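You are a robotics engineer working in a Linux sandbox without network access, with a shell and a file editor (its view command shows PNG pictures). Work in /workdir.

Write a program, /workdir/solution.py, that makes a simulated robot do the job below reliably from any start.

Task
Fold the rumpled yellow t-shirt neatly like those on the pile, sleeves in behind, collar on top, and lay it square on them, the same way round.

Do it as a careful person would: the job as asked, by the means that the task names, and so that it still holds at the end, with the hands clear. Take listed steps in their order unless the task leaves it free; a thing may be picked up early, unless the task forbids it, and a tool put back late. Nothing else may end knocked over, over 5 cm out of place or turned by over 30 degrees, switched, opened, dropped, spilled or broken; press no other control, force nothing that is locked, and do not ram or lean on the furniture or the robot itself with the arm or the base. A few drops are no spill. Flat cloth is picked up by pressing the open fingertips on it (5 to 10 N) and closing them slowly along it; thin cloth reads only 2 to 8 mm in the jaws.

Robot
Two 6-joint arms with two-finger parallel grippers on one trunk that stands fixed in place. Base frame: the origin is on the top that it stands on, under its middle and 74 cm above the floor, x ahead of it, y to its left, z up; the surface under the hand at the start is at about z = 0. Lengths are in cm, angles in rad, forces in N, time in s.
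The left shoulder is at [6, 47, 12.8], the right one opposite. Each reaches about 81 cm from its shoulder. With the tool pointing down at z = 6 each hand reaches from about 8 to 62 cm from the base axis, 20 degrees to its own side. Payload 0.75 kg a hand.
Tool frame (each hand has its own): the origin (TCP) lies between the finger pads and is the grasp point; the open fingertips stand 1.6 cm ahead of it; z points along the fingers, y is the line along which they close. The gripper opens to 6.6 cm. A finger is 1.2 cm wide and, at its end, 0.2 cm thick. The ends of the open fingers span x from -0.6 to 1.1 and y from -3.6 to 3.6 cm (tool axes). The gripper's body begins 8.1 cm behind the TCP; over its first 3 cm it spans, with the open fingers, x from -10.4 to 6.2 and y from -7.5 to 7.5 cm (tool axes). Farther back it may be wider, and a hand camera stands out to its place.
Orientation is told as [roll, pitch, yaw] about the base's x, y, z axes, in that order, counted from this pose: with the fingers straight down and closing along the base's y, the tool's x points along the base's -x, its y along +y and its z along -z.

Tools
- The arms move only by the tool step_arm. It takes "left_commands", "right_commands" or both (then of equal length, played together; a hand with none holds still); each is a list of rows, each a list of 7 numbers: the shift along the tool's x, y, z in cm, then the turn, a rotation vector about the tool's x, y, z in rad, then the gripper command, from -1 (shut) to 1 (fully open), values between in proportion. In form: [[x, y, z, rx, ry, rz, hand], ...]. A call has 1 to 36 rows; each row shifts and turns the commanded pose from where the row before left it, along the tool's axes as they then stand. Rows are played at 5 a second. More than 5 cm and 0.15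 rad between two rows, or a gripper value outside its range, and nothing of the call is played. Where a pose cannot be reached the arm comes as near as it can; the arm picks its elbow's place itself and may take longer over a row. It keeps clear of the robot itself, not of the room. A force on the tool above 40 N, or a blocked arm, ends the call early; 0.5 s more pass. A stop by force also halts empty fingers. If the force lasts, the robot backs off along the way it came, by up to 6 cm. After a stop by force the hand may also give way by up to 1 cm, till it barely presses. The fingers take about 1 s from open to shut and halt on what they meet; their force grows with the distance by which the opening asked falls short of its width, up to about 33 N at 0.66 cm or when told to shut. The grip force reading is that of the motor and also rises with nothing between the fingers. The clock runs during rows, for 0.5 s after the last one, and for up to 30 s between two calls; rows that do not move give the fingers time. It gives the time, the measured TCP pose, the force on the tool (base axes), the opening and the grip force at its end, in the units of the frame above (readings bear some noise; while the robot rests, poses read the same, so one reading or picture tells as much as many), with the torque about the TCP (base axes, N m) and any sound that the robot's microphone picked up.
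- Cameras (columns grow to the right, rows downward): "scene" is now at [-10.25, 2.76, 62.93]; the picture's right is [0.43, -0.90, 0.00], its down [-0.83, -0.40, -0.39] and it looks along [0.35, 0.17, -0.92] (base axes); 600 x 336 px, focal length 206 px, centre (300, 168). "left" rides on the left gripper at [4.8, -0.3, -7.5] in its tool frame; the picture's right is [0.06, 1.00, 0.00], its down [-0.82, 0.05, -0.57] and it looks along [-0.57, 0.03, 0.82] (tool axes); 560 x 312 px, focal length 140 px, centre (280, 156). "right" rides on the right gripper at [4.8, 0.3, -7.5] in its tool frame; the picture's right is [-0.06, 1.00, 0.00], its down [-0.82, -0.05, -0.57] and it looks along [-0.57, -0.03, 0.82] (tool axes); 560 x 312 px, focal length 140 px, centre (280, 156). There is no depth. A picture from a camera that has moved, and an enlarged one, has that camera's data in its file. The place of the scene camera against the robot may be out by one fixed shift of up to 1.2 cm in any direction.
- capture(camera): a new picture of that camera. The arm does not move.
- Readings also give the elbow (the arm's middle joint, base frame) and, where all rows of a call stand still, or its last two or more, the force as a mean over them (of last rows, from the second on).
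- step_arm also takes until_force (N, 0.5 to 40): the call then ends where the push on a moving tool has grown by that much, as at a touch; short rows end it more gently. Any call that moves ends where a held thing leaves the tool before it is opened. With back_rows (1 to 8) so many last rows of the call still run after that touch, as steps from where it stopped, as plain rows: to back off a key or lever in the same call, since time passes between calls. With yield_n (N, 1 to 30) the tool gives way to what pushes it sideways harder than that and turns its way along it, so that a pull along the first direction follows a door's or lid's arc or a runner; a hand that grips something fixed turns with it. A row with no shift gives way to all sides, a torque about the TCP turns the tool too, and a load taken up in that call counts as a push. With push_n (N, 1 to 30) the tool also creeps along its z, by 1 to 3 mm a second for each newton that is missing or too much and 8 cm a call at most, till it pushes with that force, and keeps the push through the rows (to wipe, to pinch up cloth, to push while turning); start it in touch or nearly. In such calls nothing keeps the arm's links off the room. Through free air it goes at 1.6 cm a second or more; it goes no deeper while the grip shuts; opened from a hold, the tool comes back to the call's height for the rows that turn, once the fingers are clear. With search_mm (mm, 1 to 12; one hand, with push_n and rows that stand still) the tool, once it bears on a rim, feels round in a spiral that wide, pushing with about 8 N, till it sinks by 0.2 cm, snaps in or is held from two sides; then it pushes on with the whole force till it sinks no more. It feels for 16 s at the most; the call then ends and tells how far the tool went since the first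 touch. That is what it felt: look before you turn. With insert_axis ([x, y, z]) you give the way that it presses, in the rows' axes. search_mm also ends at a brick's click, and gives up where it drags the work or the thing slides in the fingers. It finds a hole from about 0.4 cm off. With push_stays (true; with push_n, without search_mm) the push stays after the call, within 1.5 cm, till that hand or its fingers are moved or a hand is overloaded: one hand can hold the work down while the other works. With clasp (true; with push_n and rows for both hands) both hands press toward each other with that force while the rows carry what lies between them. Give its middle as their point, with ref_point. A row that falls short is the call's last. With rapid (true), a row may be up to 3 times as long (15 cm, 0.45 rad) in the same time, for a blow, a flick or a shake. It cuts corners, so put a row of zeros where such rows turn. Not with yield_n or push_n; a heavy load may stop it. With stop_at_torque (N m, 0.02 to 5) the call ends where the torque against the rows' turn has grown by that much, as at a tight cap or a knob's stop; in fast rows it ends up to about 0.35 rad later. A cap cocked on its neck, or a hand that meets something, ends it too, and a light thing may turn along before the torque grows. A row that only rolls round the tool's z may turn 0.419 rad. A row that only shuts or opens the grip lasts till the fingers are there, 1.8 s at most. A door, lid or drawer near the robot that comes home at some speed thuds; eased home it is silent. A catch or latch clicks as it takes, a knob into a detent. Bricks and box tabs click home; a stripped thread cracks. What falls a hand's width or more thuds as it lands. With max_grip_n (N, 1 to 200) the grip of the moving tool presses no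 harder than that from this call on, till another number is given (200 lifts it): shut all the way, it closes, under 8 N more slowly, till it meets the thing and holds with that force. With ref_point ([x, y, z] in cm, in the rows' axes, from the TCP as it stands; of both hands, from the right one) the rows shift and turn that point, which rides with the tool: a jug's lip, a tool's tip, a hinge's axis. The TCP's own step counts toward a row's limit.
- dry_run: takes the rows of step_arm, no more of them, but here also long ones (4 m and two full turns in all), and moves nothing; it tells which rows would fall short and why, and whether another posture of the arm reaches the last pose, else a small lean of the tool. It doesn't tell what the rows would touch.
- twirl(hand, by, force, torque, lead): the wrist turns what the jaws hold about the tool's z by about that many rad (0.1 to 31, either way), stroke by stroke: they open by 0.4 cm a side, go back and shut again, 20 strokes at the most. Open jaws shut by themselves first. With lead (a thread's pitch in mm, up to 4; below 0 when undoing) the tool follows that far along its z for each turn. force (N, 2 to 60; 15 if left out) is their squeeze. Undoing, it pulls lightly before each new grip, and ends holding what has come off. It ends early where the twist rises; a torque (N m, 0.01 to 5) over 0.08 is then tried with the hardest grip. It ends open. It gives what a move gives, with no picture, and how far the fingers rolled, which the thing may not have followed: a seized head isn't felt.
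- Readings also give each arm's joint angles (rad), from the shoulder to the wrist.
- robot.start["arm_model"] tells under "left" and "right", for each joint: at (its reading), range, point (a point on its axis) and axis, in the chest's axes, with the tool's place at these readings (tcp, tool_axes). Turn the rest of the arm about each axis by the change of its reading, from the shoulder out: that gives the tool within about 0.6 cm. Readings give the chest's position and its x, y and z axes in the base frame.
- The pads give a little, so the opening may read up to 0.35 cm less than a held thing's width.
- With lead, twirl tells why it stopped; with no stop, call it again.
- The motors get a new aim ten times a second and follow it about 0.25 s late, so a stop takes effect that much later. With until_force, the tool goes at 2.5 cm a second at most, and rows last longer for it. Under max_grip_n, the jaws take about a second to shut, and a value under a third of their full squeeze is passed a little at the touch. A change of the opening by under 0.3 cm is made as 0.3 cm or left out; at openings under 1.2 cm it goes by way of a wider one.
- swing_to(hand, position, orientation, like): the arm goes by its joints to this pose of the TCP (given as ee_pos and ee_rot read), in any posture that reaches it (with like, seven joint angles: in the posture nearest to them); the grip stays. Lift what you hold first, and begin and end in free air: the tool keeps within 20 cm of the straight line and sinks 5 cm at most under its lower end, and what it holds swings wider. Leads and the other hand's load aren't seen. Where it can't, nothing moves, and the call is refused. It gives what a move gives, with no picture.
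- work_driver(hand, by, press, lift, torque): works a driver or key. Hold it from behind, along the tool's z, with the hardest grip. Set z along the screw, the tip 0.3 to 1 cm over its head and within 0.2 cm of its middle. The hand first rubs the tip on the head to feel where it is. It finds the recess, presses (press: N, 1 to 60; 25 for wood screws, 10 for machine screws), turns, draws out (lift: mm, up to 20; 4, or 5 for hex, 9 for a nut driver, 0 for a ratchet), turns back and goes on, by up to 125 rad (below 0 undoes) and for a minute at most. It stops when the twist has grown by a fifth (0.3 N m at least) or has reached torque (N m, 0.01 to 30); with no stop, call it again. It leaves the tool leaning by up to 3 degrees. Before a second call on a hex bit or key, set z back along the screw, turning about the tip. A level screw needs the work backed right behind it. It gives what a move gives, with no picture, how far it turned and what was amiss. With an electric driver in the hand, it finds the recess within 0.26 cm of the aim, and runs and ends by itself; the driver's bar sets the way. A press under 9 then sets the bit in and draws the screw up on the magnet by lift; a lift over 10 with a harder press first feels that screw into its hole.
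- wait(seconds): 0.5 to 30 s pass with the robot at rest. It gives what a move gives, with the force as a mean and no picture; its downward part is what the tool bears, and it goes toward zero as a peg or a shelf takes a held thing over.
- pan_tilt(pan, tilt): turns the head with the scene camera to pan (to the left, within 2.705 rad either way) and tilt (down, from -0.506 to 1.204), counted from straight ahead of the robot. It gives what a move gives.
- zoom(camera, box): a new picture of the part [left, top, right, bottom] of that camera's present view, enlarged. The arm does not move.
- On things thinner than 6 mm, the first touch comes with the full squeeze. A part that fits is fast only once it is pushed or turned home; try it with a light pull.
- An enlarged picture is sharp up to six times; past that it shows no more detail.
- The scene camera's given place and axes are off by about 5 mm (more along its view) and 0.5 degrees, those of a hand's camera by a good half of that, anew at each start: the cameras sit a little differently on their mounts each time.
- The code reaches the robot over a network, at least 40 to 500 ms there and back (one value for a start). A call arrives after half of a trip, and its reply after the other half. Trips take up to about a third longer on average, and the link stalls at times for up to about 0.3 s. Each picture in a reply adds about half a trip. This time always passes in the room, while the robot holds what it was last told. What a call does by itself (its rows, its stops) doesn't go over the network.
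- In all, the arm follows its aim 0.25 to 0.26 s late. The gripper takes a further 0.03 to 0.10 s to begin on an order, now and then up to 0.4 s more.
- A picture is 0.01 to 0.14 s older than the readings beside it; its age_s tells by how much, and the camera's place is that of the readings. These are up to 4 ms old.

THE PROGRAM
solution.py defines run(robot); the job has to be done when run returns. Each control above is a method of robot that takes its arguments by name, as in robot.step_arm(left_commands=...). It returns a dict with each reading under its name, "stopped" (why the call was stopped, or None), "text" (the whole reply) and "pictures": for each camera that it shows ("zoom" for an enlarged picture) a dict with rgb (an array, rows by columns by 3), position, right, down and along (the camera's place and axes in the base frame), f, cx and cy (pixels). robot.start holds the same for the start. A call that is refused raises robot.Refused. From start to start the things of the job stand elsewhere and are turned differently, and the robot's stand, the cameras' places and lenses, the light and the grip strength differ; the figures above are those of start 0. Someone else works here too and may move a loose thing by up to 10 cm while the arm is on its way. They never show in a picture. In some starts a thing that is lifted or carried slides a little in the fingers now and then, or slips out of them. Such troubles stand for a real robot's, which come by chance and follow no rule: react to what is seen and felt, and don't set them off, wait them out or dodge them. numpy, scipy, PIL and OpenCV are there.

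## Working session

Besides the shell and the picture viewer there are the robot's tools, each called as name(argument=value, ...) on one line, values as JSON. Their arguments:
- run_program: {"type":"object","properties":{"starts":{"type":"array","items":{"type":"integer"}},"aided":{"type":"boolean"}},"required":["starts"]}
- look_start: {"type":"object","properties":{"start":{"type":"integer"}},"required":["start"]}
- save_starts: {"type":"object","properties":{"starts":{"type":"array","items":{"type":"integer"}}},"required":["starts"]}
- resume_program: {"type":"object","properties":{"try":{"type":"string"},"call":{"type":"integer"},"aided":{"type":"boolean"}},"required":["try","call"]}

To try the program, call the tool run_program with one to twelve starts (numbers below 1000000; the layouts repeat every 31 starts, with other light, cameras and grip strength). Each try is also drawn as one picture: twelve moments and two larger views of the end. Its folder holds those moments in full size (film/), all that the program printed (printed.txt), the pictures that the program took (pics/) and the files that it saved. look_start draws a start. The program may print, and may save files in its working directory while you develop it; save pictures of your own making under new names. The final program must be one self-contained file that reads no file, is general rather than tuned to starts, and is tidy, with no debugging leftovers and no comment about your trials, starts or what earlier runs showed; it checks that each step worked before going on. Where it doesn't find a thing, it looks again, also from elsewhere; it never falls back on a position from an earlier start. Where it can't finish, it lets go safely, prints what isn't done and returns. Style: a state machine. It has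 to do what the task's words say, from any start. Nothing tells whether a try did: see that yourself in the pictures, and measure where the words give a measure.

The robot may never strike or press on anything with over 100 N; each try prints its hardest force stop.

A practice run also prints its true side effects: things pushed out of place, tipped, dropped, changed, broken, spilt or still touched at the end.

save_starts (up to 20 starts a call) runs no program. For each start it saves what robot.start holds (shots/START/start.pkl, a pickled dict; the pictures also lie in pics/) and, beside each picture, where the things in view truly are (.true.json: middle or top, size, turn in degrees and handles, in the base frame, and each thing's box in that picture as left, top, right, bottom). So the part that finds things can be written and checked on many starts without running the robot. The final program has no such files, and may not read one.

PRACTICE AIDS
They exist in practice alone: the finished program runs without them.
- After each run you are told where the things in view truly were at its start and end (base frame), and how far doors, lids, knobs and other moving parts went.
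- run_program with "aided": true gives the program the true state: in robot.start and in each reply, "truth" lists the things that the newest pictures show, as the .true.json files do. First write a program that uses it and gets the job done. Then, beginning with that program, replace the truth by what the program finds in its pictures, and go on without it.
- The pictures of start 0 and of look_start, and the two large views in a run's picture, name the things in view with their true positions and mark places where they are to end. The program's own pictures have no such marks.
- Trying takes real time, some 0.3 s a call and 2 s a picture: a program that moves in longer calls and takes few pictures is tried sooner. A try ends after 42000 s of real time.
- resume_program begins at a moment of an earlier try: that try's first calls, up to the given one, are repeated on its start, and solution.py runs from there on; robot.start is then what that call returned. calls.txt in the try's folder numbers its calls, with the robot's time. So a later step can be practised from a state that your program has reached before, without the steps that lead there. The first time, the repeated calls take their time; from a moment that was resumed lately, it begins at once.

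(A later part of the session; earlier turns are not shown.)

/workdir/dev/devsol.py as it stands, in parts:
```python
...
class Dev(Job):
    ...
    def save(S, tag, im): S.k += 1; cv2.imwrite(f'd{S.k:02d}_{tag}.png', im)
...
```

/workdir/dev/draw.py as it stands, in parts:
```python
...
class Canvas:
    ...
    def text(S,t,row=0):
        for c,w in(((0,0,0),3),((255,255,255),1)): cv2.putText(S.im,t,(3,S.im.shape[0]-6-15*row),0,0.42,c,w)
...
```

run_program(starts=[400,405,410,415,420,425,430,435,440,445,450,455])

```text
start 400: the program ran to its end; ended at 683 s after 401 calls; force stops 0; side effects: none; picture: runs/037_start400/film.png
truly, at the start (base frame, cm): yellow t-shirt middle [12.3, 13.6, 2.6], its own corners (two of the hem, then the upper outer ends) [[13.9, 12.4, 0.1], [12.2, 18.9, 0.1], [11.1, 23.0, 0.5], [16.6, 4.6, 0.1]], the middle of its top edge [15.5, 24.6, 0.1], 24% lying open; lunch box lid middle [47.7, 61.9, 6.7], turned to -0.0 degrees (shut 0.0, open 105.0); water bottle middle [48.0, -80.0, 10.7], turned -78.0 degrees; lunch box middle [48.0, 62.0, 2.2], turned -78.0 degrees; folded yellow t-shirt middle [21.9, -14.8, 5.2], turned -65.0 degrees; folded yellow t-shirt middle [22.1, -14.6, 3.1], turned -63.0 degrees; folded yellow t-shirt middle [21.9, -15.3, 1.0], turned -66.0 degrees
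truly, at the end (base frame, cm): yellow t-shirt middle [20.3, -15.0, 8.2], its own corners (two of the hem, then the upper outer ends) [[25.6, -9.5, 7.0], [23.9, -8.9, 6.8], [23.1, -7.2, 8.3], [26.5, -15.7, 8.9]], the middle of its top edge [30.5, -10.8, 6.4], 23% lying open; lunch box lid middle [47.7, 61.9, 6.7], turned to -0.0 degrees (shut 0.0, open 105.0); lunch box middle [48.0, 62.0, 2.2], turned -78.0 degrees; lid middle [48.0, -80.0, 21.0], turned -78.0 degrees; folded yellow t-shirt middle [21.9, -14.8, 5.2], turned -65.0 degrees; water bottle middle [48.0, -80.0, 10.7], turned -78.0 degrees; folded yellow t-shirt middle [22.1, -14.6, 3.1], turned -63.0 degrees; folded yellow t-shirt middle [21.9, -15.3, 1.0], turned -66.0 degrees
truly, parts that move: lunch box lid turns from 0 (shut) to 105 (open) degrees: -0 at the start, -0 to -0 on the way, -0 at the end
   0 s  calibrate
  10 s  shake_out
  89 s  lay_by_shoulders
 122 s  lay_by_shoulders
 152 s  lay_by_hem
 188 s  fold_sides
 223 s  fold_in_half
        not neat enough: collar off centre, 1.5 times the tolerance
        not neat enough: length, 5.1 times the tolerance
 251 s  shake_out
 299 s  lay_by_hem
 336 s  lay_by_shoulders
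 376 s  lay_by_hem
 414 s  lay_by_shoulders
 445 s  fold_sides
        not neat enough: collar off centre, 1.1 times the tolerance
 482 s  fold_sides
 512 s  fold_in_half
 551 s  lay_on_pile
 590 s  lay_on_pile
 625 s  lay_on_pile
 670 s  check_pile
        not neat enough: shift along, 1.0 times the tolerance
Not done: the shirt could not be laid neatly on the pile.

start 405: the program ran to its end; ended at 598 s after 356 calls; force stops 0; side effects: none; picture: runs/037_start405/film.png
truly, at the start (base frame, cm): yellow t-shirt middle [17.7, 20.9, 2.6], its own corners (two of the hem, then the upper outer ends) [[19.3, 19.9, 0.1], [17.1, 26.2, 0.1], [15.6, 30.1, 0.5], [22.8, 12.4, 0.1]], the middle of its top edge [19.8, 32.2, 0.1], 24% lying open; water bottle middle [53.0, -80.0, 10.7], turned -78.0 degrees; folded yellow t-shirt middle [22.8, -16.9, 5.2], turned -86.0 degrees; lunch box lid middle [52.7, 61.9, 6.7], turned to -0.0 degrees (shut 0.0, open 105.0); folded yellow t-shirt middle [23.6, -16.0, 3.1], turned -85.0 degrees; folded yellow t-shirt middle [23.1, -16.8, 1.0], turned -88.0 degrees; lunch box middle [53.0, 62.0, 2.2], turned -78.0 degrees
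truly, at the end (base frame, cm): yellow t-shirt middle [21.4, -17.3, 7.8], its own corners (two of the hem, then the upper outer ends) [[28.3, -10.8, 6.8], [27.3, -18.9, 7.4], [28.6, -14.8, 8.0], [24.2, -22.3, 8.5]], the middle of its top edge [32.7, -15.9, 6.4], 28% lying open; lunch box lid middle [52.7, 61.9, 6.7], turned to -0.0 degrees (shut 0.0, open 105.0); lunch box middle [53.0, 62.0, 2.2], turned -78.0 degrees; folded yellow t-shirt middle [22.8, -16.9, 5.2], turned -86.0 degrees; lid middle [53.0, -80.0, 21.0], turned -78.0 degrees; folded yellow t-shirt middle [23.6, -16.0, 3.1], turned -85.0 degrees; folded yellow t-shirt middle [23.1, -16.8, 1.0], turned -88.0 degrees; water bottle middle [53.0, -80.0, 10.7], turned -78.0 degrees
truly, parts that move: lunch box lid turns from 0 (shut) to 105 (open) degrees: -0 at the start, -0 to -0 on the way, -0 at the end
   0 s  calibrate
  10 s  shake_out
  58 s  lay_by_shoulders
  96 s  shake_out
 140 s  lay_by_shoulders
        setback: the fingers did not catch the cloth
 170 s  recover
 180 s  shake_out
 223 s  shake_out
 267 s  lay_by_shoulders
 295 s  fold_sides
 327 s  fold_in_half
        not neat enough: warp, 1.9 times the tolerance
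        not neat enough: length, 4.8 times the tolerance
 354 s  shake_out
 410 s  lay_by_hem
 438 s  lay_by_shoulders
 466 s  lay_by_hem
 494 s  fold_sides
 524 s  fold_in_half
 550 s  lay_on_pile
 594 s  check_pile
The shirt lies folded on the pile.

start 410: the program ran to its end; ended at 559 s after 284 calls; force stops 0; side effects: none; picture: runs/037_start410/film.png
truly, at the start (base frame, cm): yellow t-shirt middle [12.4, 14.7, 2.6], its own corners (two of the hem, then the upper outer ends) [[14.2, 14.4, 0.1], [9.9, 19.5, 0.1], [7.2, 22.7, 0.5], [20.1, 8.6, 0.1]], the middle of its top edge [10.4, 26.1, 0.1], 24% lying open; water bottle middle [48.0, -75.0, 10.7], turned -78.0 degrees; lunch box lid middle [47.7, 66.9, 6.7], turned to -0.0 degrees (shut 0.0, open 105.0); folded yellow t-shirt middle [10.9, -20.9, 5.2], turned -122.0 degrees; folded yellow t-shirt middle [11.4, -20.3, 3.1], turned -121.0 degrees; folded yellow t-shirt middle [10.6, -20.6, 1.0], turned -124.0 degrees; lunch box middle [48.0, 67.0, 2.2], turned -78.0 degrees
truly, at the end (base frame, cm): yellow t-shirt middle [9.8, -20.8, 7.8], its own corners (two of the hem, then the upper outer ends) [[16.7, -22.0, 7.7], [15.4, -26.6, 7.4], [15.8, -18.6, 8.9], [14.1, -26.6, 8.7]], the middle of its top edge [17.3, -28.1, 6.4], 26% lying open; lunch box lid middle [47.7, 66.9, 6.7], turned to -0.0 degrees (shut 0.0, open 105.0); lunch box middle [48.0, 67.0, 2.2], turned -78.0 degrees; water bottle middle [48.0, -75.0, 10.7], turned -78.0 degrees; folded yellow t-shirt middle [10.9, -20.8, 5.2], turned -122.0 degrees; folded yellow t-shirt middle [11.4, -20.3, 3.1], turned -121.0 degrees; folded yellow t-shirt middle [10.6, -20.6, 1.0], turned -124.0 degrees
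truly, parts that move: lunch box lid turns from 0 (shut) to 105 (open) degrees: -0 at the start, -0 to -0 on the way, -0 at the end
   0 s  calibrate
  13 s  shake_out
  66 s  lay_by_shoulders
  97 s  fold_sides
 130 s  fold_in_half
        not neat enough: slant of the fold, 1.0 times the tolerance
        not neat enough: length, 5.3 times the tolerance
 158 s  shake_out
 215 s  shake_out
 268 s  lay_by_shoulders
        setback: the hands cannot work there
 268 s  shake_out
 319 s  shake_out
 370 s  lay_by_hem
 402 s  lay_by_shoulders
 434 s  fold_sides
 474 s  fold_in_half
 501 s  lay_on_pile
 555 s  check_pile
The shirt lies folded on the pile.

start 415: the program ran to its end; ended at 250 s after 136 calls; force stops 0; side effects: none; picture: runs/037_start415/film.png
truly, at the start (base frame, cm): yellow t-shirt middle [17.2, 20.6, 2.6], its own corners (two of the hem, then the upper outer ends) [[18.6, 19.3, 0.1], [17.7, 26.0, 0.1], [17.1, 30.1, 0.5], [20.4, 11.3, 0.1]], the middle of its top edge [21.7, 31.2, 0.1], 24% lying open; folded yellow t-shirt middle [30.0, -26.0, 5.2], turned -102.0 degrees; folded yellow t-shirt middle [30.6, -26.3, 3.1], turned -101.0 degrees; folded yellow t-shirt middle [29.9, -26.6, 1.0], turned -104.0 degrees; water bottle middle [53.0, -80.0, 10.7], turned -78.0 degrees
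truly, at the end (base frame, cm): yellow t-shirt middle [29.1, -25.0, 7.7], its own corners (two of the hem, then the upper outer ends) [[36.3, -24.1, 7.6], [35.7, -30.4, 7.4], [34.5, -21.0, 9.0], [36.9, -28.0, 7.1]], the middle of its top edge [40.0, -28.2, 6.4], 28% lying open; folded yellow t-shirt middle [30.0, -25.9, 5.2], turned -102.0 degrees; folded yellow t-shirt middle [30.6, -26.3, 3.1], turned -101.0 degrees; lunch box lid middle [52.7, 61.9, 6.7], turned to -0.0 degrees (shut 0.0, open 105.0); folded yellow t-shirt middle [29.9, -26.6, 1.0], turned -104.0 degrees; lunch box middle [53.0, 62.0, 2.2], turned -78.0 degrees; lid middle [53.0, -80.0, 21.0], turned -78.0 degrees; water bottle middle [53.0, -80.0, 10.7], turned -78.0 degrees
truly, parts that move: lunch box lid turns from 0 (shut) to 105 (open) degrees: -0 at the start, -0 to -0 on the way, -0 at the end
   0 s  calibrate
  12 s  shake_out
  64 s  lay_by_shoulders
  97 s  fold_sides
        not neat enough: left crease, 1.2 times the tolerance
 132 s  fold_sides
 164 s  fold_in_half
 192 s  lay_on_pile
 246 s  check_pile
The shirt lies folded on the pile.

start 420: the program ran to its end; ended at 834 s after 420 calls; force stops 1, the hardest at 42 N; side effects: none; picture: runs/037_start420/film.png
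truly, at the start (base frame, cm): yellow t-shirt middle [21.6, 4.9, 2.6], its own corners (two of the hem, then the upper outer ends) [[23.4, 4.5, 0.1], [19.2, 9.7, 0.1], [16.5, 13.0, 0.5], [29.1, -1.4, 0.1]], the middle of its top edge [19.9, 16.3, 0.1], 24% lying open; folded yellow t-shirt middle [28.7, -29.3, 5.2], turned -120.0 degrees; folded yellow t-shirt middle [29.2, -28.7, 3.1], turned -118.0 degrees; folded yellow t-shirt middle [28.4, -29.0, 1.0], turned -121.0 degrees; lunch box lid middle [52.7, 51.9, 6.7], turned to -0.0 degrees (shut 0.0, open 105.0); lunch box middle [53.0, 52.0, 2.2], turned -78.0 degrees
truly, at the end (base frame, cm): yellow t-shirt middle [28.3, -28.3, 7.8], its own corners (two of the hem, then the upper outer ends) [[37.1, -30.7, 6.8], [26.5, -30.3, 6.6], [36.1, -27.6, 8.0], [33.1, -33.6, 8.0]], the middle of its top edge [40.0, -33.1, 6.1], 28% lying open; folded yellow t-shirt middle [28.7, -29.3, 5.2], turned -120.0 degrees; lunch box lid middle [52.7, 51.9, 6.7], turned to -0.0 degrees (shut 0.0, open 105.0); folded yellow t-shirt middle [29.2, -28.7, 3.1], turned -118.0 degrees; folded yellow t-shirt middle [28.4, -29.0, 1.0], turned -121.0 degrees; lunch box middle [53.0, 52.0, 2.2], turned -78.0 degrees
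truly, parts that move: lunch box lid turns from 0 (shut) to 105 (open) degrees: -0 at the start, -0 to -0 on the way, -0 at the end
   0 s  calibrate
  15 s  shake_out
  70 s  lay_by_shoulders
 102 s  fold_sides
 138 s  fold_in_half
 168 s  lay_on_pile
 232 s  check_pile
        not neat enough: warp, 1.0 times the tolerance
 235 s  take_off_pile
 291 s  lay_by_hem
        setback: a move was stopped: stopped in row 7 (left hand): the force on the tool passed its limit at 42 N (the readings are from after the stop); the commanded pose is now the measured one
 303 s  recover
 317 s  shake_out
 372 s  lay_by_shoulders
 407 s  lay_by_hem
 455 s  lay_by_hem
 489 s  lay_by_hem
 524 s  shake_out
 575 s  lay_by_hem
 610 s  lay_by_shoulders
 642 s  fold_sides
 688 s  fold_in_half
 720 s  shift_packet
 745 s  shift_packet
 772 s  lay_on_pile
 829 s  check_pile
The shirt lies folded on the pile.

start 425: the program ran to its end; ended at 650 s after 385 calls; force stops 0; side effects: none; picture: runs/037_start425/film.png
truly, at the start (base frame, cm): yellow t-shirt middle [15.9, 11.1, 2.6], its own corners (two of the hem, then the upper outer ends) [[17.4, 9.9, 0.1], [15.7, 16.4, 0.1], [14.5, 20.5, 0.5], [20.3, 2.2, 0.1]], the middle of its top edge [18.9, 22.1, 0.1], 24% lying open; folded yellow t-shirt middle [18.1, -24.2, 5.2], turned -108.0 degrees; folded yellow t-shirt middle [18.6, -24.2, 3.1], turned -107.0 degrees; folded yellow t-shirt middle [17.9, -24.4, 1.0], turned -109.0 degrees; water bottle middle [48.0, -85.0, 10.7], turned -78.0 degrees; lunch box lid middle [47.7, 56.9, 6.7], turned to -0.0 degrees (shut 0.0, open 105.0)
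truly, at the end (base frame, cm): yellow t-shirt middle [16.6, -23.1, 7.8], its own corners (two of the hem, then the upper outer ends) [[24.4, -25.4, 6.9], [25.2, -31.5, 7.3], [19.9, -18.7, 7.9], [17.7, -30.4, 7.8]], the middle of its top edge [24.3, -30.6, 8.3], 24% lying open; lunch box lid middle [47.7, 56.9, 6.7], turned to -0.0 degrees (shut 0.0, open 105.0); lunch box middle [48.0, 57.0, 2.2], turned -78.0 degrees; folded yellow t-shirt middle [18.1, -24.2, 5.2], turned -108.0 degrees; folded yellow t-shirt middle [18.6, -24.2, 3.1], turned -107.0 degrees; folded yellow t-shirt middle [17.9, -24.4, 1.0], turned -109.0 degrees; lid middle [48.0, -85.0, 21.0], turned -78.0 degrees; water bottle middle [48.0, -85.0, 10.7], turned -78.0 degrees
truly, parts that move: lunch box lid turns from 0 (shut) to 105 (open) degrees: -0 at the start, -0 to -0 on the way, -0 at the end
   0 s  calibrate
  10 s  shake_out
  58 s  lay_by_shoulders
  86 s  fold_sides
 118 s  fold_in_half
        not neat enough: width at the collar, 1.4 times the tolerance
        not neat enough: length, 5.2 times the tolerance
 142 s  shake_out
 190 s  shake_out
 234 s  shake_out
 277 s  shake_out
 322 s  lay_by_shoulders
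 362 s  lay_by_shoulders
        setback: the fingers did not catch the cloth
 391 s  recover
 403 s  shake_out
 469 s  lay_by_shoulders
 497 s  fold_sides
        not neat enough: slant of the hem, 1.4 times the tolerance
 533 s  fold_sides
 563 s  fold_in_half
 589 s  lay_on_pile
 636 s  check_pile
        not neat enough: turn, 1.2 times the tolerance
Not done: the shirt could not be laid neatly on the pile.

start 430: the program ran to its end; ended at 235 s after 137 calls; force stops 0; side effects: none; picture: runs/037_start430/film.png
truly, at the start (base frame, cm): yellow t-shirt middle [16.4, 12.3, 2.6], its own corners (two of the hem, then the upper outer ends) [[18.3, 11.9, 0.1], [14.1, 17.1, 0.1], [11.5, 20.4, 0.5], [24.0, 5.9, 0.1]], the middle of its top edge [14.8, 23.7, 0.1], 24% lying open; folded yellow t-shirt middle [17.5, -22.7, 5.2], turned -97.0 degrees; folded yellow t-shirt middle [18.1, -22.8, 3.1], turned -96.0 degrees; folded yellow t-shirt middle [17.4, -23.5, 1.0], turned -99.0 degrees; lunch box lid middle [52.7, 51.9, 6.7], turned to -0.0 degrees (shut 0.0, open 105.0); lunch box middle [53.0, 52.0, 2.2], turned -78.0 degrees
truly, at the end (base frame, cm): yellow t-shirt middle [15.6, -21.5, 7.6], its own corners (two of the hem, then the upper outer ends) [[21.9, -18.2, 7.2], [21.7, -29.8, 6.9], [20.9, -18.4, 7.8], [23.9, -22.5, 6.9]], the middle of its top edge [27.2, -23.9, 6.4], 29% lying open; lunch box lid middle [52.7, 51.9, 6.7], turned to -0.0 degrees (shut 0.0, open 105.0); lunch box middle [53.0, 52.0, 2.2], turned -78.0 degrees; folded yellow t-shirt middle [17.5, -22.7, 5.2], turned -97.0 degrees; folded yellow t-shirt middle [18.0, -22.8, 3.1], turned -96.0 degrees; folded yellow t-shirt middle [17.4, -23.5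, 1.0], turned -99.0 degrees
truly, parts that move: lunch box lid turns from 0 (shut) to 105 (open) degrees: -0 at the start, -0 to -0 on the way, -0 at the end
   0 s  calibrate
  12 s  shake_out
  60 s  lay_by_shoulders
  90 s  fold_sides
        not neat enough: left crease, 1.8 times the tolerance
 123 s  fold_sides
 153 s  fold_in_half
 180 s  lay_on_pile
 230 s  check_pile
The shirt lies folded on the pile.

start 435: the program ran to its end; ended at 730 s after 412 calls; force stops 0; side effects: none; picture: runs/037_start435/film.png
truly, at the start (base frame, cm): yellow t-shirt middle [17.4, -13.9, 2.6], its own corners (two of the hem, then the upper outer ends) [[15.5, -13.8, 0.1], [20.5, -18.2, 0.1], [23.7, -21.0, 0.5], [8.9, -8.9, 0.1]], the middle of its top edge [21.0, -24.8, 0.1], 24% lying open; folded yellow t-shirt middle [11.2, 22.4, 5.2], turned 106.0 degrees; folded yellow t-shirt middle [10.7, 21.6, 3.1], turned 107.0 degrees; folded yellow t-shirt middle [11.0, 22.1, 1.0], turned 104.0 degrees
truly, at the end (base frame, cm): yellow t-shirt middle [23.5, -15.3, -0.2], its own corners (two of the hem, then the upper outer ends) [[37.2, 5.2, -4.8], [13.2, 6.4, 1.1], [5.2, -16.7, 0.3], [36.0, -28.6, -10.3]], the middle of its top edge [22.2, -32.8, 0.3], 71% lying open; folded yellow t-shirt middle [10.5, 25.2, 5.2], turned 104.0 degrees; folded yellow t-shirt middle [10.0, 24.3, 3.1], turned 105.0 degrees; folded yellow t-shirt middle [10.5, 23.0, 1.0], turned 101.0 degrees
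truly, parts that move: lunch box lid turns from 0 (shut) to 105 (open) degrees: -0 at the start, -0 to -0 on the way, -0 at the end
   0 s  calibrate
  11 s  shake_out
  85 s  lay_by_hem
        setback: a hand fell short of its pose
 105 s  recover
 124 s  shake_out
 194 s  shake_out
 240 s  lay_by_hem
        setback: a move was stopped: stopped in row 1 (left hand): the arm was blocked (hand on the other arm); the commanded pose is now the measured one
 247 s  recover
        setback: it found no way there; nothing moved
 251 s  recover
 262 s  shake_out
 332 s  shake_out
 378 s  lay_by_shoulders
 411 s  lay_by_shoulders
 443 s  lay_by_shoulders
        setback: the shirt hangs over the table's edge there
 443 s  shake_out
 489 s  lay_by_hem
        setback: the shirt hangs over the table's edge there
 489 s  shake_out
 534 s  lay_by_hem
        setback: a hand fell short of its pose
 554 s  recover
 571 s  shake_out
 642 s  shake_out
 687 s  lay_by_shoulders
Not done: the shirt is neither folded nor on the pile.

start 440: the program ran to its end; ended at 282 s after 137 calls; force stops 0; side effects: none; picture: runs/037_start440/film.png
truly, at the start (base frame, cm): yellow t-shirt middle [22.7, 17.5, 2.6], its own corners (two of the hem, then the upper outer ends) [[24.5, 17.2, 0.1], [19.9, 22.1, 0.1], [17.0, 25.1, 0.5], [30.7, 11.8, 0.1]], the middle of its top edge [20.0, 28.7, 0.1], 24% lying open; folded yellow t-shirt middle [23.8, -20.0, 5.2], turned -117.0 degrees; folded yellow t-shirt middle [24.3, -19.4, 3.1], turned -116.0 degrees; water bottle middle [53.0, -80.0, 10.7], turned -78.0 degrees; folded yellow t-shirt middle [23.5, -19.7, 1.0], turned -119.0 degrees; lunch box lid middle [52.7, 61.9, 6.7], turned to -0.0 degrees (shut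 0.0, open 105.0); lunch box middle [53.0, 62.0, 2.2], turned -78.0 degrees
truly, at the end (base frame, cm): yellow t-shirt middle [22.3, -19.6, 7.9], its own corners (two of the hem, then the upper outer ends) [[30.5, -18.6, 7.0], [22.9, -27.0, 6.4], [31.0, -20.5, 6.7], [24.4, -22.5, 7.8]], the middle of its top edge [33.0, -24.5, 6.4], 29% lying open; lunch box lid middle [52.7, 61.9, 6.7], turned to -0.0 degrees (shut 0.0, open 105.0); lunch box middle [53.0, 62.0, 2.2], turned -78.0 degrees; folded yellow t-shirt middle [23.8, -20.0, 5.2], turned -117.0 degrees; folded yellow t-shirt middle [24.3, -19.4, 3.1], turned -116.0 degrees; folded yellow t-shirt middle [23.5, -19.7, 1.0], turned -119.0 degrees; lid middle [53.0, -80.0, 21.0], turned -78.0 degrees; water bottle middle [53.0, -80.0, 10.7], turned -78.0 degrees
truly, parts that move: lunch box lid turns from 0 (shut) to 105 (open) degrees: -0 at the start, -0 to -0 on the way, -0 at the end
   0 s  calibrate
  14 s  shake_out
  71 s  lay_by_shoulders
 117 s  lay_by_hem
 151 s  fold_sides
 187 s  fold_in_half
 217 s  lay_on_pile
 276 s  check_pile
The shirt lies folded on the pile.

start 445: the program ran to its end; ended at 194 s after 115 calls; force stops 0; side effects: none; picture: runs/037_start445/film.png
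truly, at the start (base frame, cm): yellow t-shirt middle [22.9, 12.5, 2.6], its own corners (two of the hem, then the upper outer ends) [[24.6, 11.7, 0.1], [21.4, 17.6, 0.1], [19.3, 21.3, 0.5], [29.3, 4.9, 0.1]], the middle of its top edge [23.2, 24.0, 0.1], 24% lying open; lunch box lid middle [52.7, 61.9, 6.7], turned to -0.0 degrees (shut 0.0, open 105.0); lunch box middle [53.0, 62.0, 2.2], turned -78.0 degrees; water bottle middle [53.0, -80.0, 10.7], turned -78.0 degrees; folded yellow t-shirt middle [19.9, -13.5, 5.2], turned -73.0 degrees; folded yellow t-shirt middle [20.3, -12.9, 3.1], turned -72.0 degrees; folded yellow t-shirt middle [20.0, -13.4, 1.0], turned -74.0 degrees
truly, at the end (base frame, cm): yellow t-shirt middle [18.6, -13.6, 7.7], its own corners (two of the hem, then the upper outer ends) [[24.5, -5.4, 7.0], [27.0, -14.7, 7.7], [22.6, -8.5, 8.0], [25.6, -17.5, 8.8]], the middle of its top edge [28.9, -10.7, 6.4], 27% lying open; lunch box lid middle [52.7, 61.9, 6.7], turned to -0.0 degrees (shut 0.0, open 105.0); lunch box middle [53.0, 62.0, 2.2], turned -78.0 degrees; lid middle [53.0, -80.0, 21.0], turned -78.0 degrees; folded yellow t-shirt middle [19.9, -13.5, 5.2], turned -73.0 degrees; water bottle middle [53.0, -80.0, 10.7], turned -78.0 degrees; folded yellow t-shirt middle [20.3, -12.9, 3.1], turned -72.0 degrees; folded yellow t-shirt middle [20.0, -13.4, 1.0], turned -74.0 degrees
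truly, parts that move: lunch box lid turns from 0 (shut) to 105 (open) degrees: -0 at the start, -0 to -0 on the way, -0 at the end
   0 s  calibrate
  10 s  shake_out
  58 s  lay_by_shoulders
  87 s  fold_sides
 117 s  fold_in_half
 144 s  lay_on_pile
 190 s  check_pile
The shirt lies folded on the pile.

start 450: the program ran to its end; ended at 560 s after 263 calls; force stops 0; side effects: none; picture: runs/037_start450/film.png
truly, at the start (base frame, cm): yellow t-shirt middle [16.3, 6.2, 2.6], its own corners (two of the hem, then the upper outer ends) [[17.9, 5.2, 0.1], [15.6, 11.5, 0.1], [14.1, 15.4, 0.5], [21.5, -2.2, 0.1]], the middle of its top edge [18.3, 17.5, 0.1], 24% lying open; folded yellow t-shirt middle [29.3, -32.1, 5.2], turned -109.0 degrees; folded yellow t-shirt middle [29.8, -32.0, 3.1], turned -108.0 degrees; folded yellow t-shirt middle [29.1, -32.2, 1.0], turned -111.0 degrees; lunch box lid middle [52.7, 56.9, 6.7], turned to -0.0 degrees (shut 0.0, open 105.0); lunch box middle [53.0, 57.0, 2.2], turned -78.0 degrees; water bottle middle [53.0, -85.0, 10.7], turned -78.0 degrees
truly, at the end (base frame, cm): yellow t-shirt middle [27.5, -31.3, 7.8], its own corners (two of the hem, then the upper outer ends) [[35.7, -30.3, 6.5], [30.7, -36.6, 6.4], [36.3, -29.5, 8.0], [31.7, -36.8, 6.4]], the middle of its top edge [39.3, -31.9, 6.6], 27% lying open; folded yellow t-shirt middle [29.2, -32.0, 5.2], turned -110.0 degrees; folded yellow t-shirt middle [29.8, -32.0, 3.1], turned -108.0 degrees; lunch box lid middle [52.7, 56.9, 6.7], turned to -0.0 degrees (shut 0.0, open 105.0); folded yellow t-shirt middle [29.1, -32.2, 1.0], turned -111.0 degrees; lunch box middle [53.0, 57.0, 2.2], turned -78.0 degrees; lid middle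 [53.0, -85.0, 21.0], turned -78.0 degrees
truly, parts that move: lunch box lid turns from 0 (shut) to 105 (open) degrees: -0 at the start, -0 to -0 on the way, -0 at the end
   0 s  calibrate
  15 s  shake_out
  73 s  lay_by_shoulders
 108 s  fold_sides
 146 s  fold_in_half
 177 s  lay_on_pile
 237 s  check_pile
        not neat enough: warp, 1.0 times the tolerance
 241 s  take_off_pile
 298 s  lay_by_hem
 345 s  lay_by_shoulders
        setback: the fingers did not catch the cloth
 381 s  recover
 394 s  lay_by_shoulders
 427 s  fold_sides
 464 s  fold_in_half
 494 s  lay_on_pile
 554 s  check_pile
The shirt lies folded on the pile.

start 455: the program ran to its end; ended at 234 s after 134 calls; force stops 0; side effects: none; picture: runs/037_start455/film.png
truly, at the start (base frame, cm): yellow t-shirt middle [2.4, 16.9, 2.6], its own corners (two of the hem, then the upper outer ends) [[4.3, 16.5, 0.1], [0.1, 21.7, 0.1], [-2.5, 25.0, 0.5], [10.0, 10.5, 0.1]], the middle of its top edge [0.8, 28.3, 0.1], 24% lying open; water bottle middle [43.0, -75.0, 10.7], turned -78.0 degrees; folded yellow t-shirt middle [10.8, -20.8, 5.2], turned -74.0 degrees; folded yellow t-shirt middle [11.2, -20.1, 3.1], turned -73.0 degrees; folded yellow t-shirt middle [10.9, -20.6, 1.0], turned -75.0 degrees
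truly, at the end (base frame, cm): yellow t-shirt middle [9.3, -20.4, 7.9], its own corners (two of the hem, then the upper outer ends) [[14.4, -14.6, 7.0], [17.0, -25.0, 6.5], [14.1, -13.9, 8.1], [15.6, -24.2, 9.0]], the middle of its top edge [19.9, -16.7, 6.4], 27% lying open; lunch box lid middle [42.7, 66.9, 6.7], turned to -0.0 degrees (shut 0.0, open 105.0); lid middle [43.0, -75.0, 21.0], turned -78.0 degrees; lunch box middle [43.0, 67.0, 2.2], turned -78.0 degrees; water bottle middle [43.0, -75.0, 10.7], turned -78.0 degrees; folded yellow t-shirt middle [10.5, -20.6, 5.2], turned -77.0 degrees; folded yellow t-shirt middle [11.2, -19.9, 3.1], turned -74.0 degrees; folded yellow t-shirt middle [10.8, -20.4, 1.0], turned -76.0 degrees
truly, parts that move: lunch box lid turns from 0 (shut) to 105 (open) degrees: -0 at the start, -0 to -0 on the way, -0 at the end
   0 s  calibrate
  11 s  shake_out
  60 s  lay_by_shoulders
  89 s  lay_by_hem
 121 s  fold_sides
 157 s  fold_in_half
 184 s  lay_on_pile
 229 s  check_pile
The shirt lies folded on the pile.
```

```bash
cd /workdir; ls runs | grep 037; ls runs/037_start405; ls runs/037_start405/pics | tail -8; grep -n "WALL_CLOCK_LIMIT" solution.py; diff solution.py old/sol037.py && echo same
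```

```text
037_start400
037_start405
037_start410
037_start415
037_start420
037_start425
037_start430
037_start435
037_start440
037_start445
037_start450
037_start455
calls.txt
film
film.png
pics
printed.txt
solution.py
363_zoom.json
363_zoom.png
385_scene.json
385_scene.png
394_scene.json
394_scene.png
395_zoom.json
395_zoom.png
1675:    TIME_LIMIT, WALL_CLOCK_LIMIT, FRESH_START, GRACE = 1800.0, 9000.0, 200.0, 80.0
1795:        return min(self.TIME_LIMIT, now * self.WALL_CLOCK_LIMIT / (time.monotonic() - self.began)) - now
same
```

```bash
cd /workdir; python - <<'E'
import glob, os
from PIL import Image, ImageDraw
S=[400,405,410,415,420,425,430,435,440,445,450,455]
for k in range(2):
    W,H=640,400
    im=Image.new('RGB',(W*3,H*2))
    for i,s in enumerate(S[6*k:6*k+6]):
        z=sorted(glob.glob(f'runs/037_start{s}/pics/*_zoom.png'))[-1]
        a=Image.open(z).convert('RGB'); print(s,z,a.size)
        a.thumbnail((W,H))
        ImageDraw.Draw(a).text((4,4),str(s),fill=(255,0,0))
        im.paste(a,((i%3)*W,(i//3)*H))
    im.save(f'/tmp/end{k}.png')
E
ls runs/037_start405/film; python -c "
from PIL import Image
print(Image.open('/workdir/runs/037_start405/film.png').size)"
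```

```text
400 runs/037_start400/pics/435_zoom.png (600, 336)
405 runs/037_start405/pics/395_zoom.png (600, 336)
410 runs/037_start410/pics/321_zoom.png (600, 336)
415 runs/037_start415/pics/163_zoom.png (600, 336)
420 runs/037_start420/pics/460_zoom.png (600, 336)
425 runs/037_start425/pics/418_zoom.png (600, 336)
430 runs/037_start430/pics/164_zoom.png (600, 336)
435 runs/037_start435/pics/441_zoom.png (600, 336)
440 runs/037_start440/pics/166_zoom.png (600, 336)
445 runs/037_start445/pics/140_zoom.png (600, 336)
450 runs/037_start450/pics/300_zoom.png (600, 336)
455 runs/037_start455/pics/160_zoom.png (600, 336)
00_0s.png
01_38s.png
02_70s.png
03_113s.png
04_168s.png
05_223s.png
06_313s.png
07_387s.png
08_438s.png
09_494s.png
10_550s.png
11_598s.png
(1280, 1000)
```

View /tmp/end0.png

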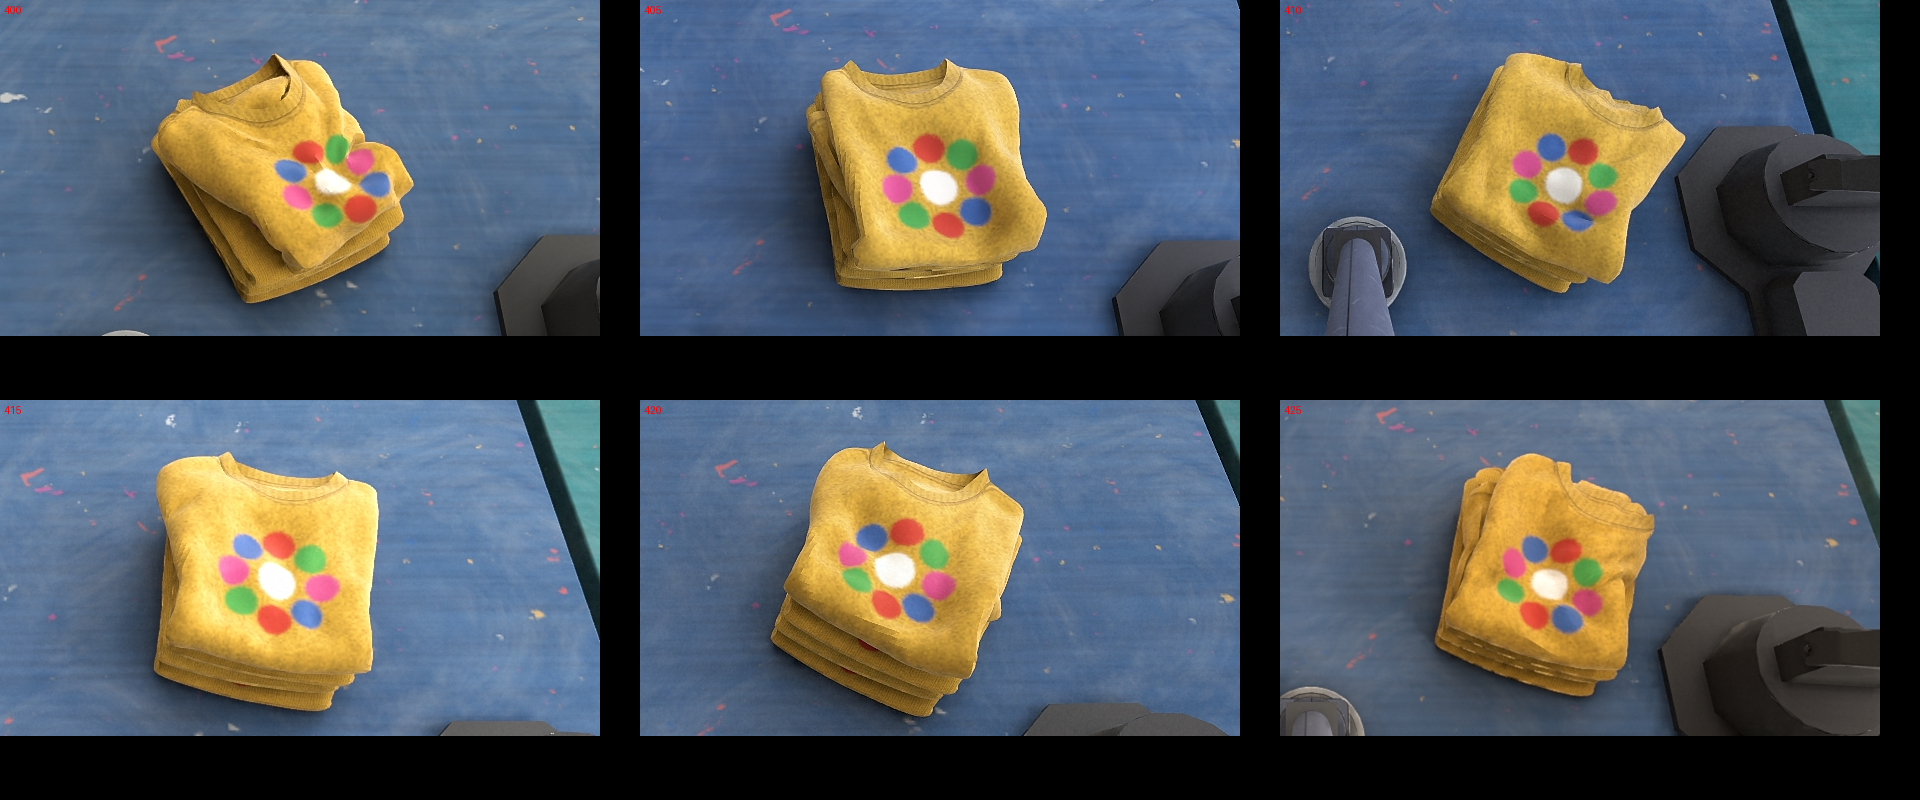

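View /tmp/end1.png

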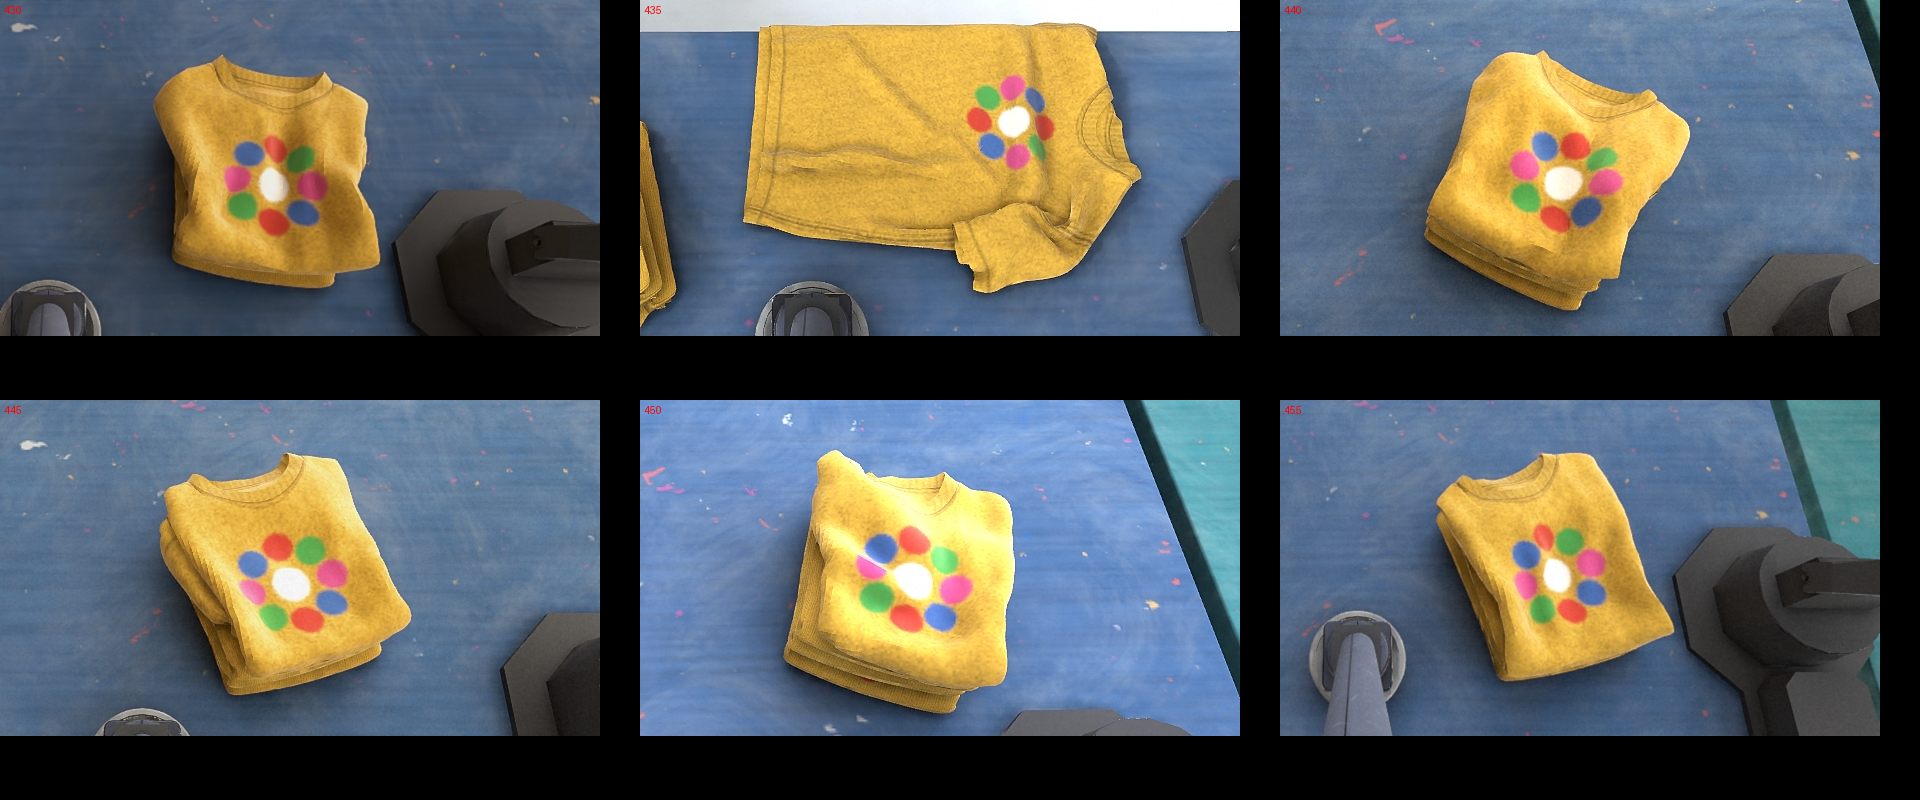

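```bash
cd /workdir; for s in 405 410 415 420 430 440 445 450 455; do echo "== $s"; tail -4 runs/037_start$s/printed.txt | cut -c1-400; done; python - <<'E'
from PIL import Image, ImageDraw
S=[405,410,430,450,420,440,445,455]
for k in range(2):
    im=Image.new('RGB',(1280,4*460))
    for i,s in enumerate(S[4*k:4*k+4]):
        a=Image.open(f'/workdir/runs/037_start{s}/film.png').convert('RGB')
        b=a.crop((0,540,1280,1000))
        ImageDraw.Draw(b).text((4,30),str(s),fill=(255,0,0))
        im.paste(b,(0,i*460))
    im.save(f'/tmp/big{k}.png')
E
```

```text
== 405
 524 s  fold_in_half
 550 s  lay_on_pile
 594 s  check_pile
The shirt lies folded on the pile.
== 410
 474 s  fold_in_half
 501 s  lay_on_pile
 555 s  check_pile
The shirt lies folded on the pile.
== 415
 164 s  fold_in_half
 192 s  lay_on_pile
 246 s  check_pile
The shirt lies folded on the pile.
== 420
 745 s  shift_packet
 772 s  lay_on_pile
 829 s  check_pile
The shirt lies folded on the pile.
== 430
 153 s  fold_in_half
 180 s  lay_on_pile
 230 s  check_pile
The shirt lies folded on the pile.
== 440
 187 s  fold_in_half
 217 s  lay_on_pile
 276 s  check_pile
The shirt lies folded on the pile.
== 445
 117 s  fold_in_half
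 144 s  lay_on_pile
 190 s  check_pile
The shirt lies folded on the pile.
== 450
 464 s  fold_in_half
 494 s  lay_on_pile
 554 s  check_pile
The shirt lies folded on the pile.
== 455
 157 s  fold_in_half
 184 s  lay_on_pile
 229 s  check_pile
The shirt lies folded on the pile.
```

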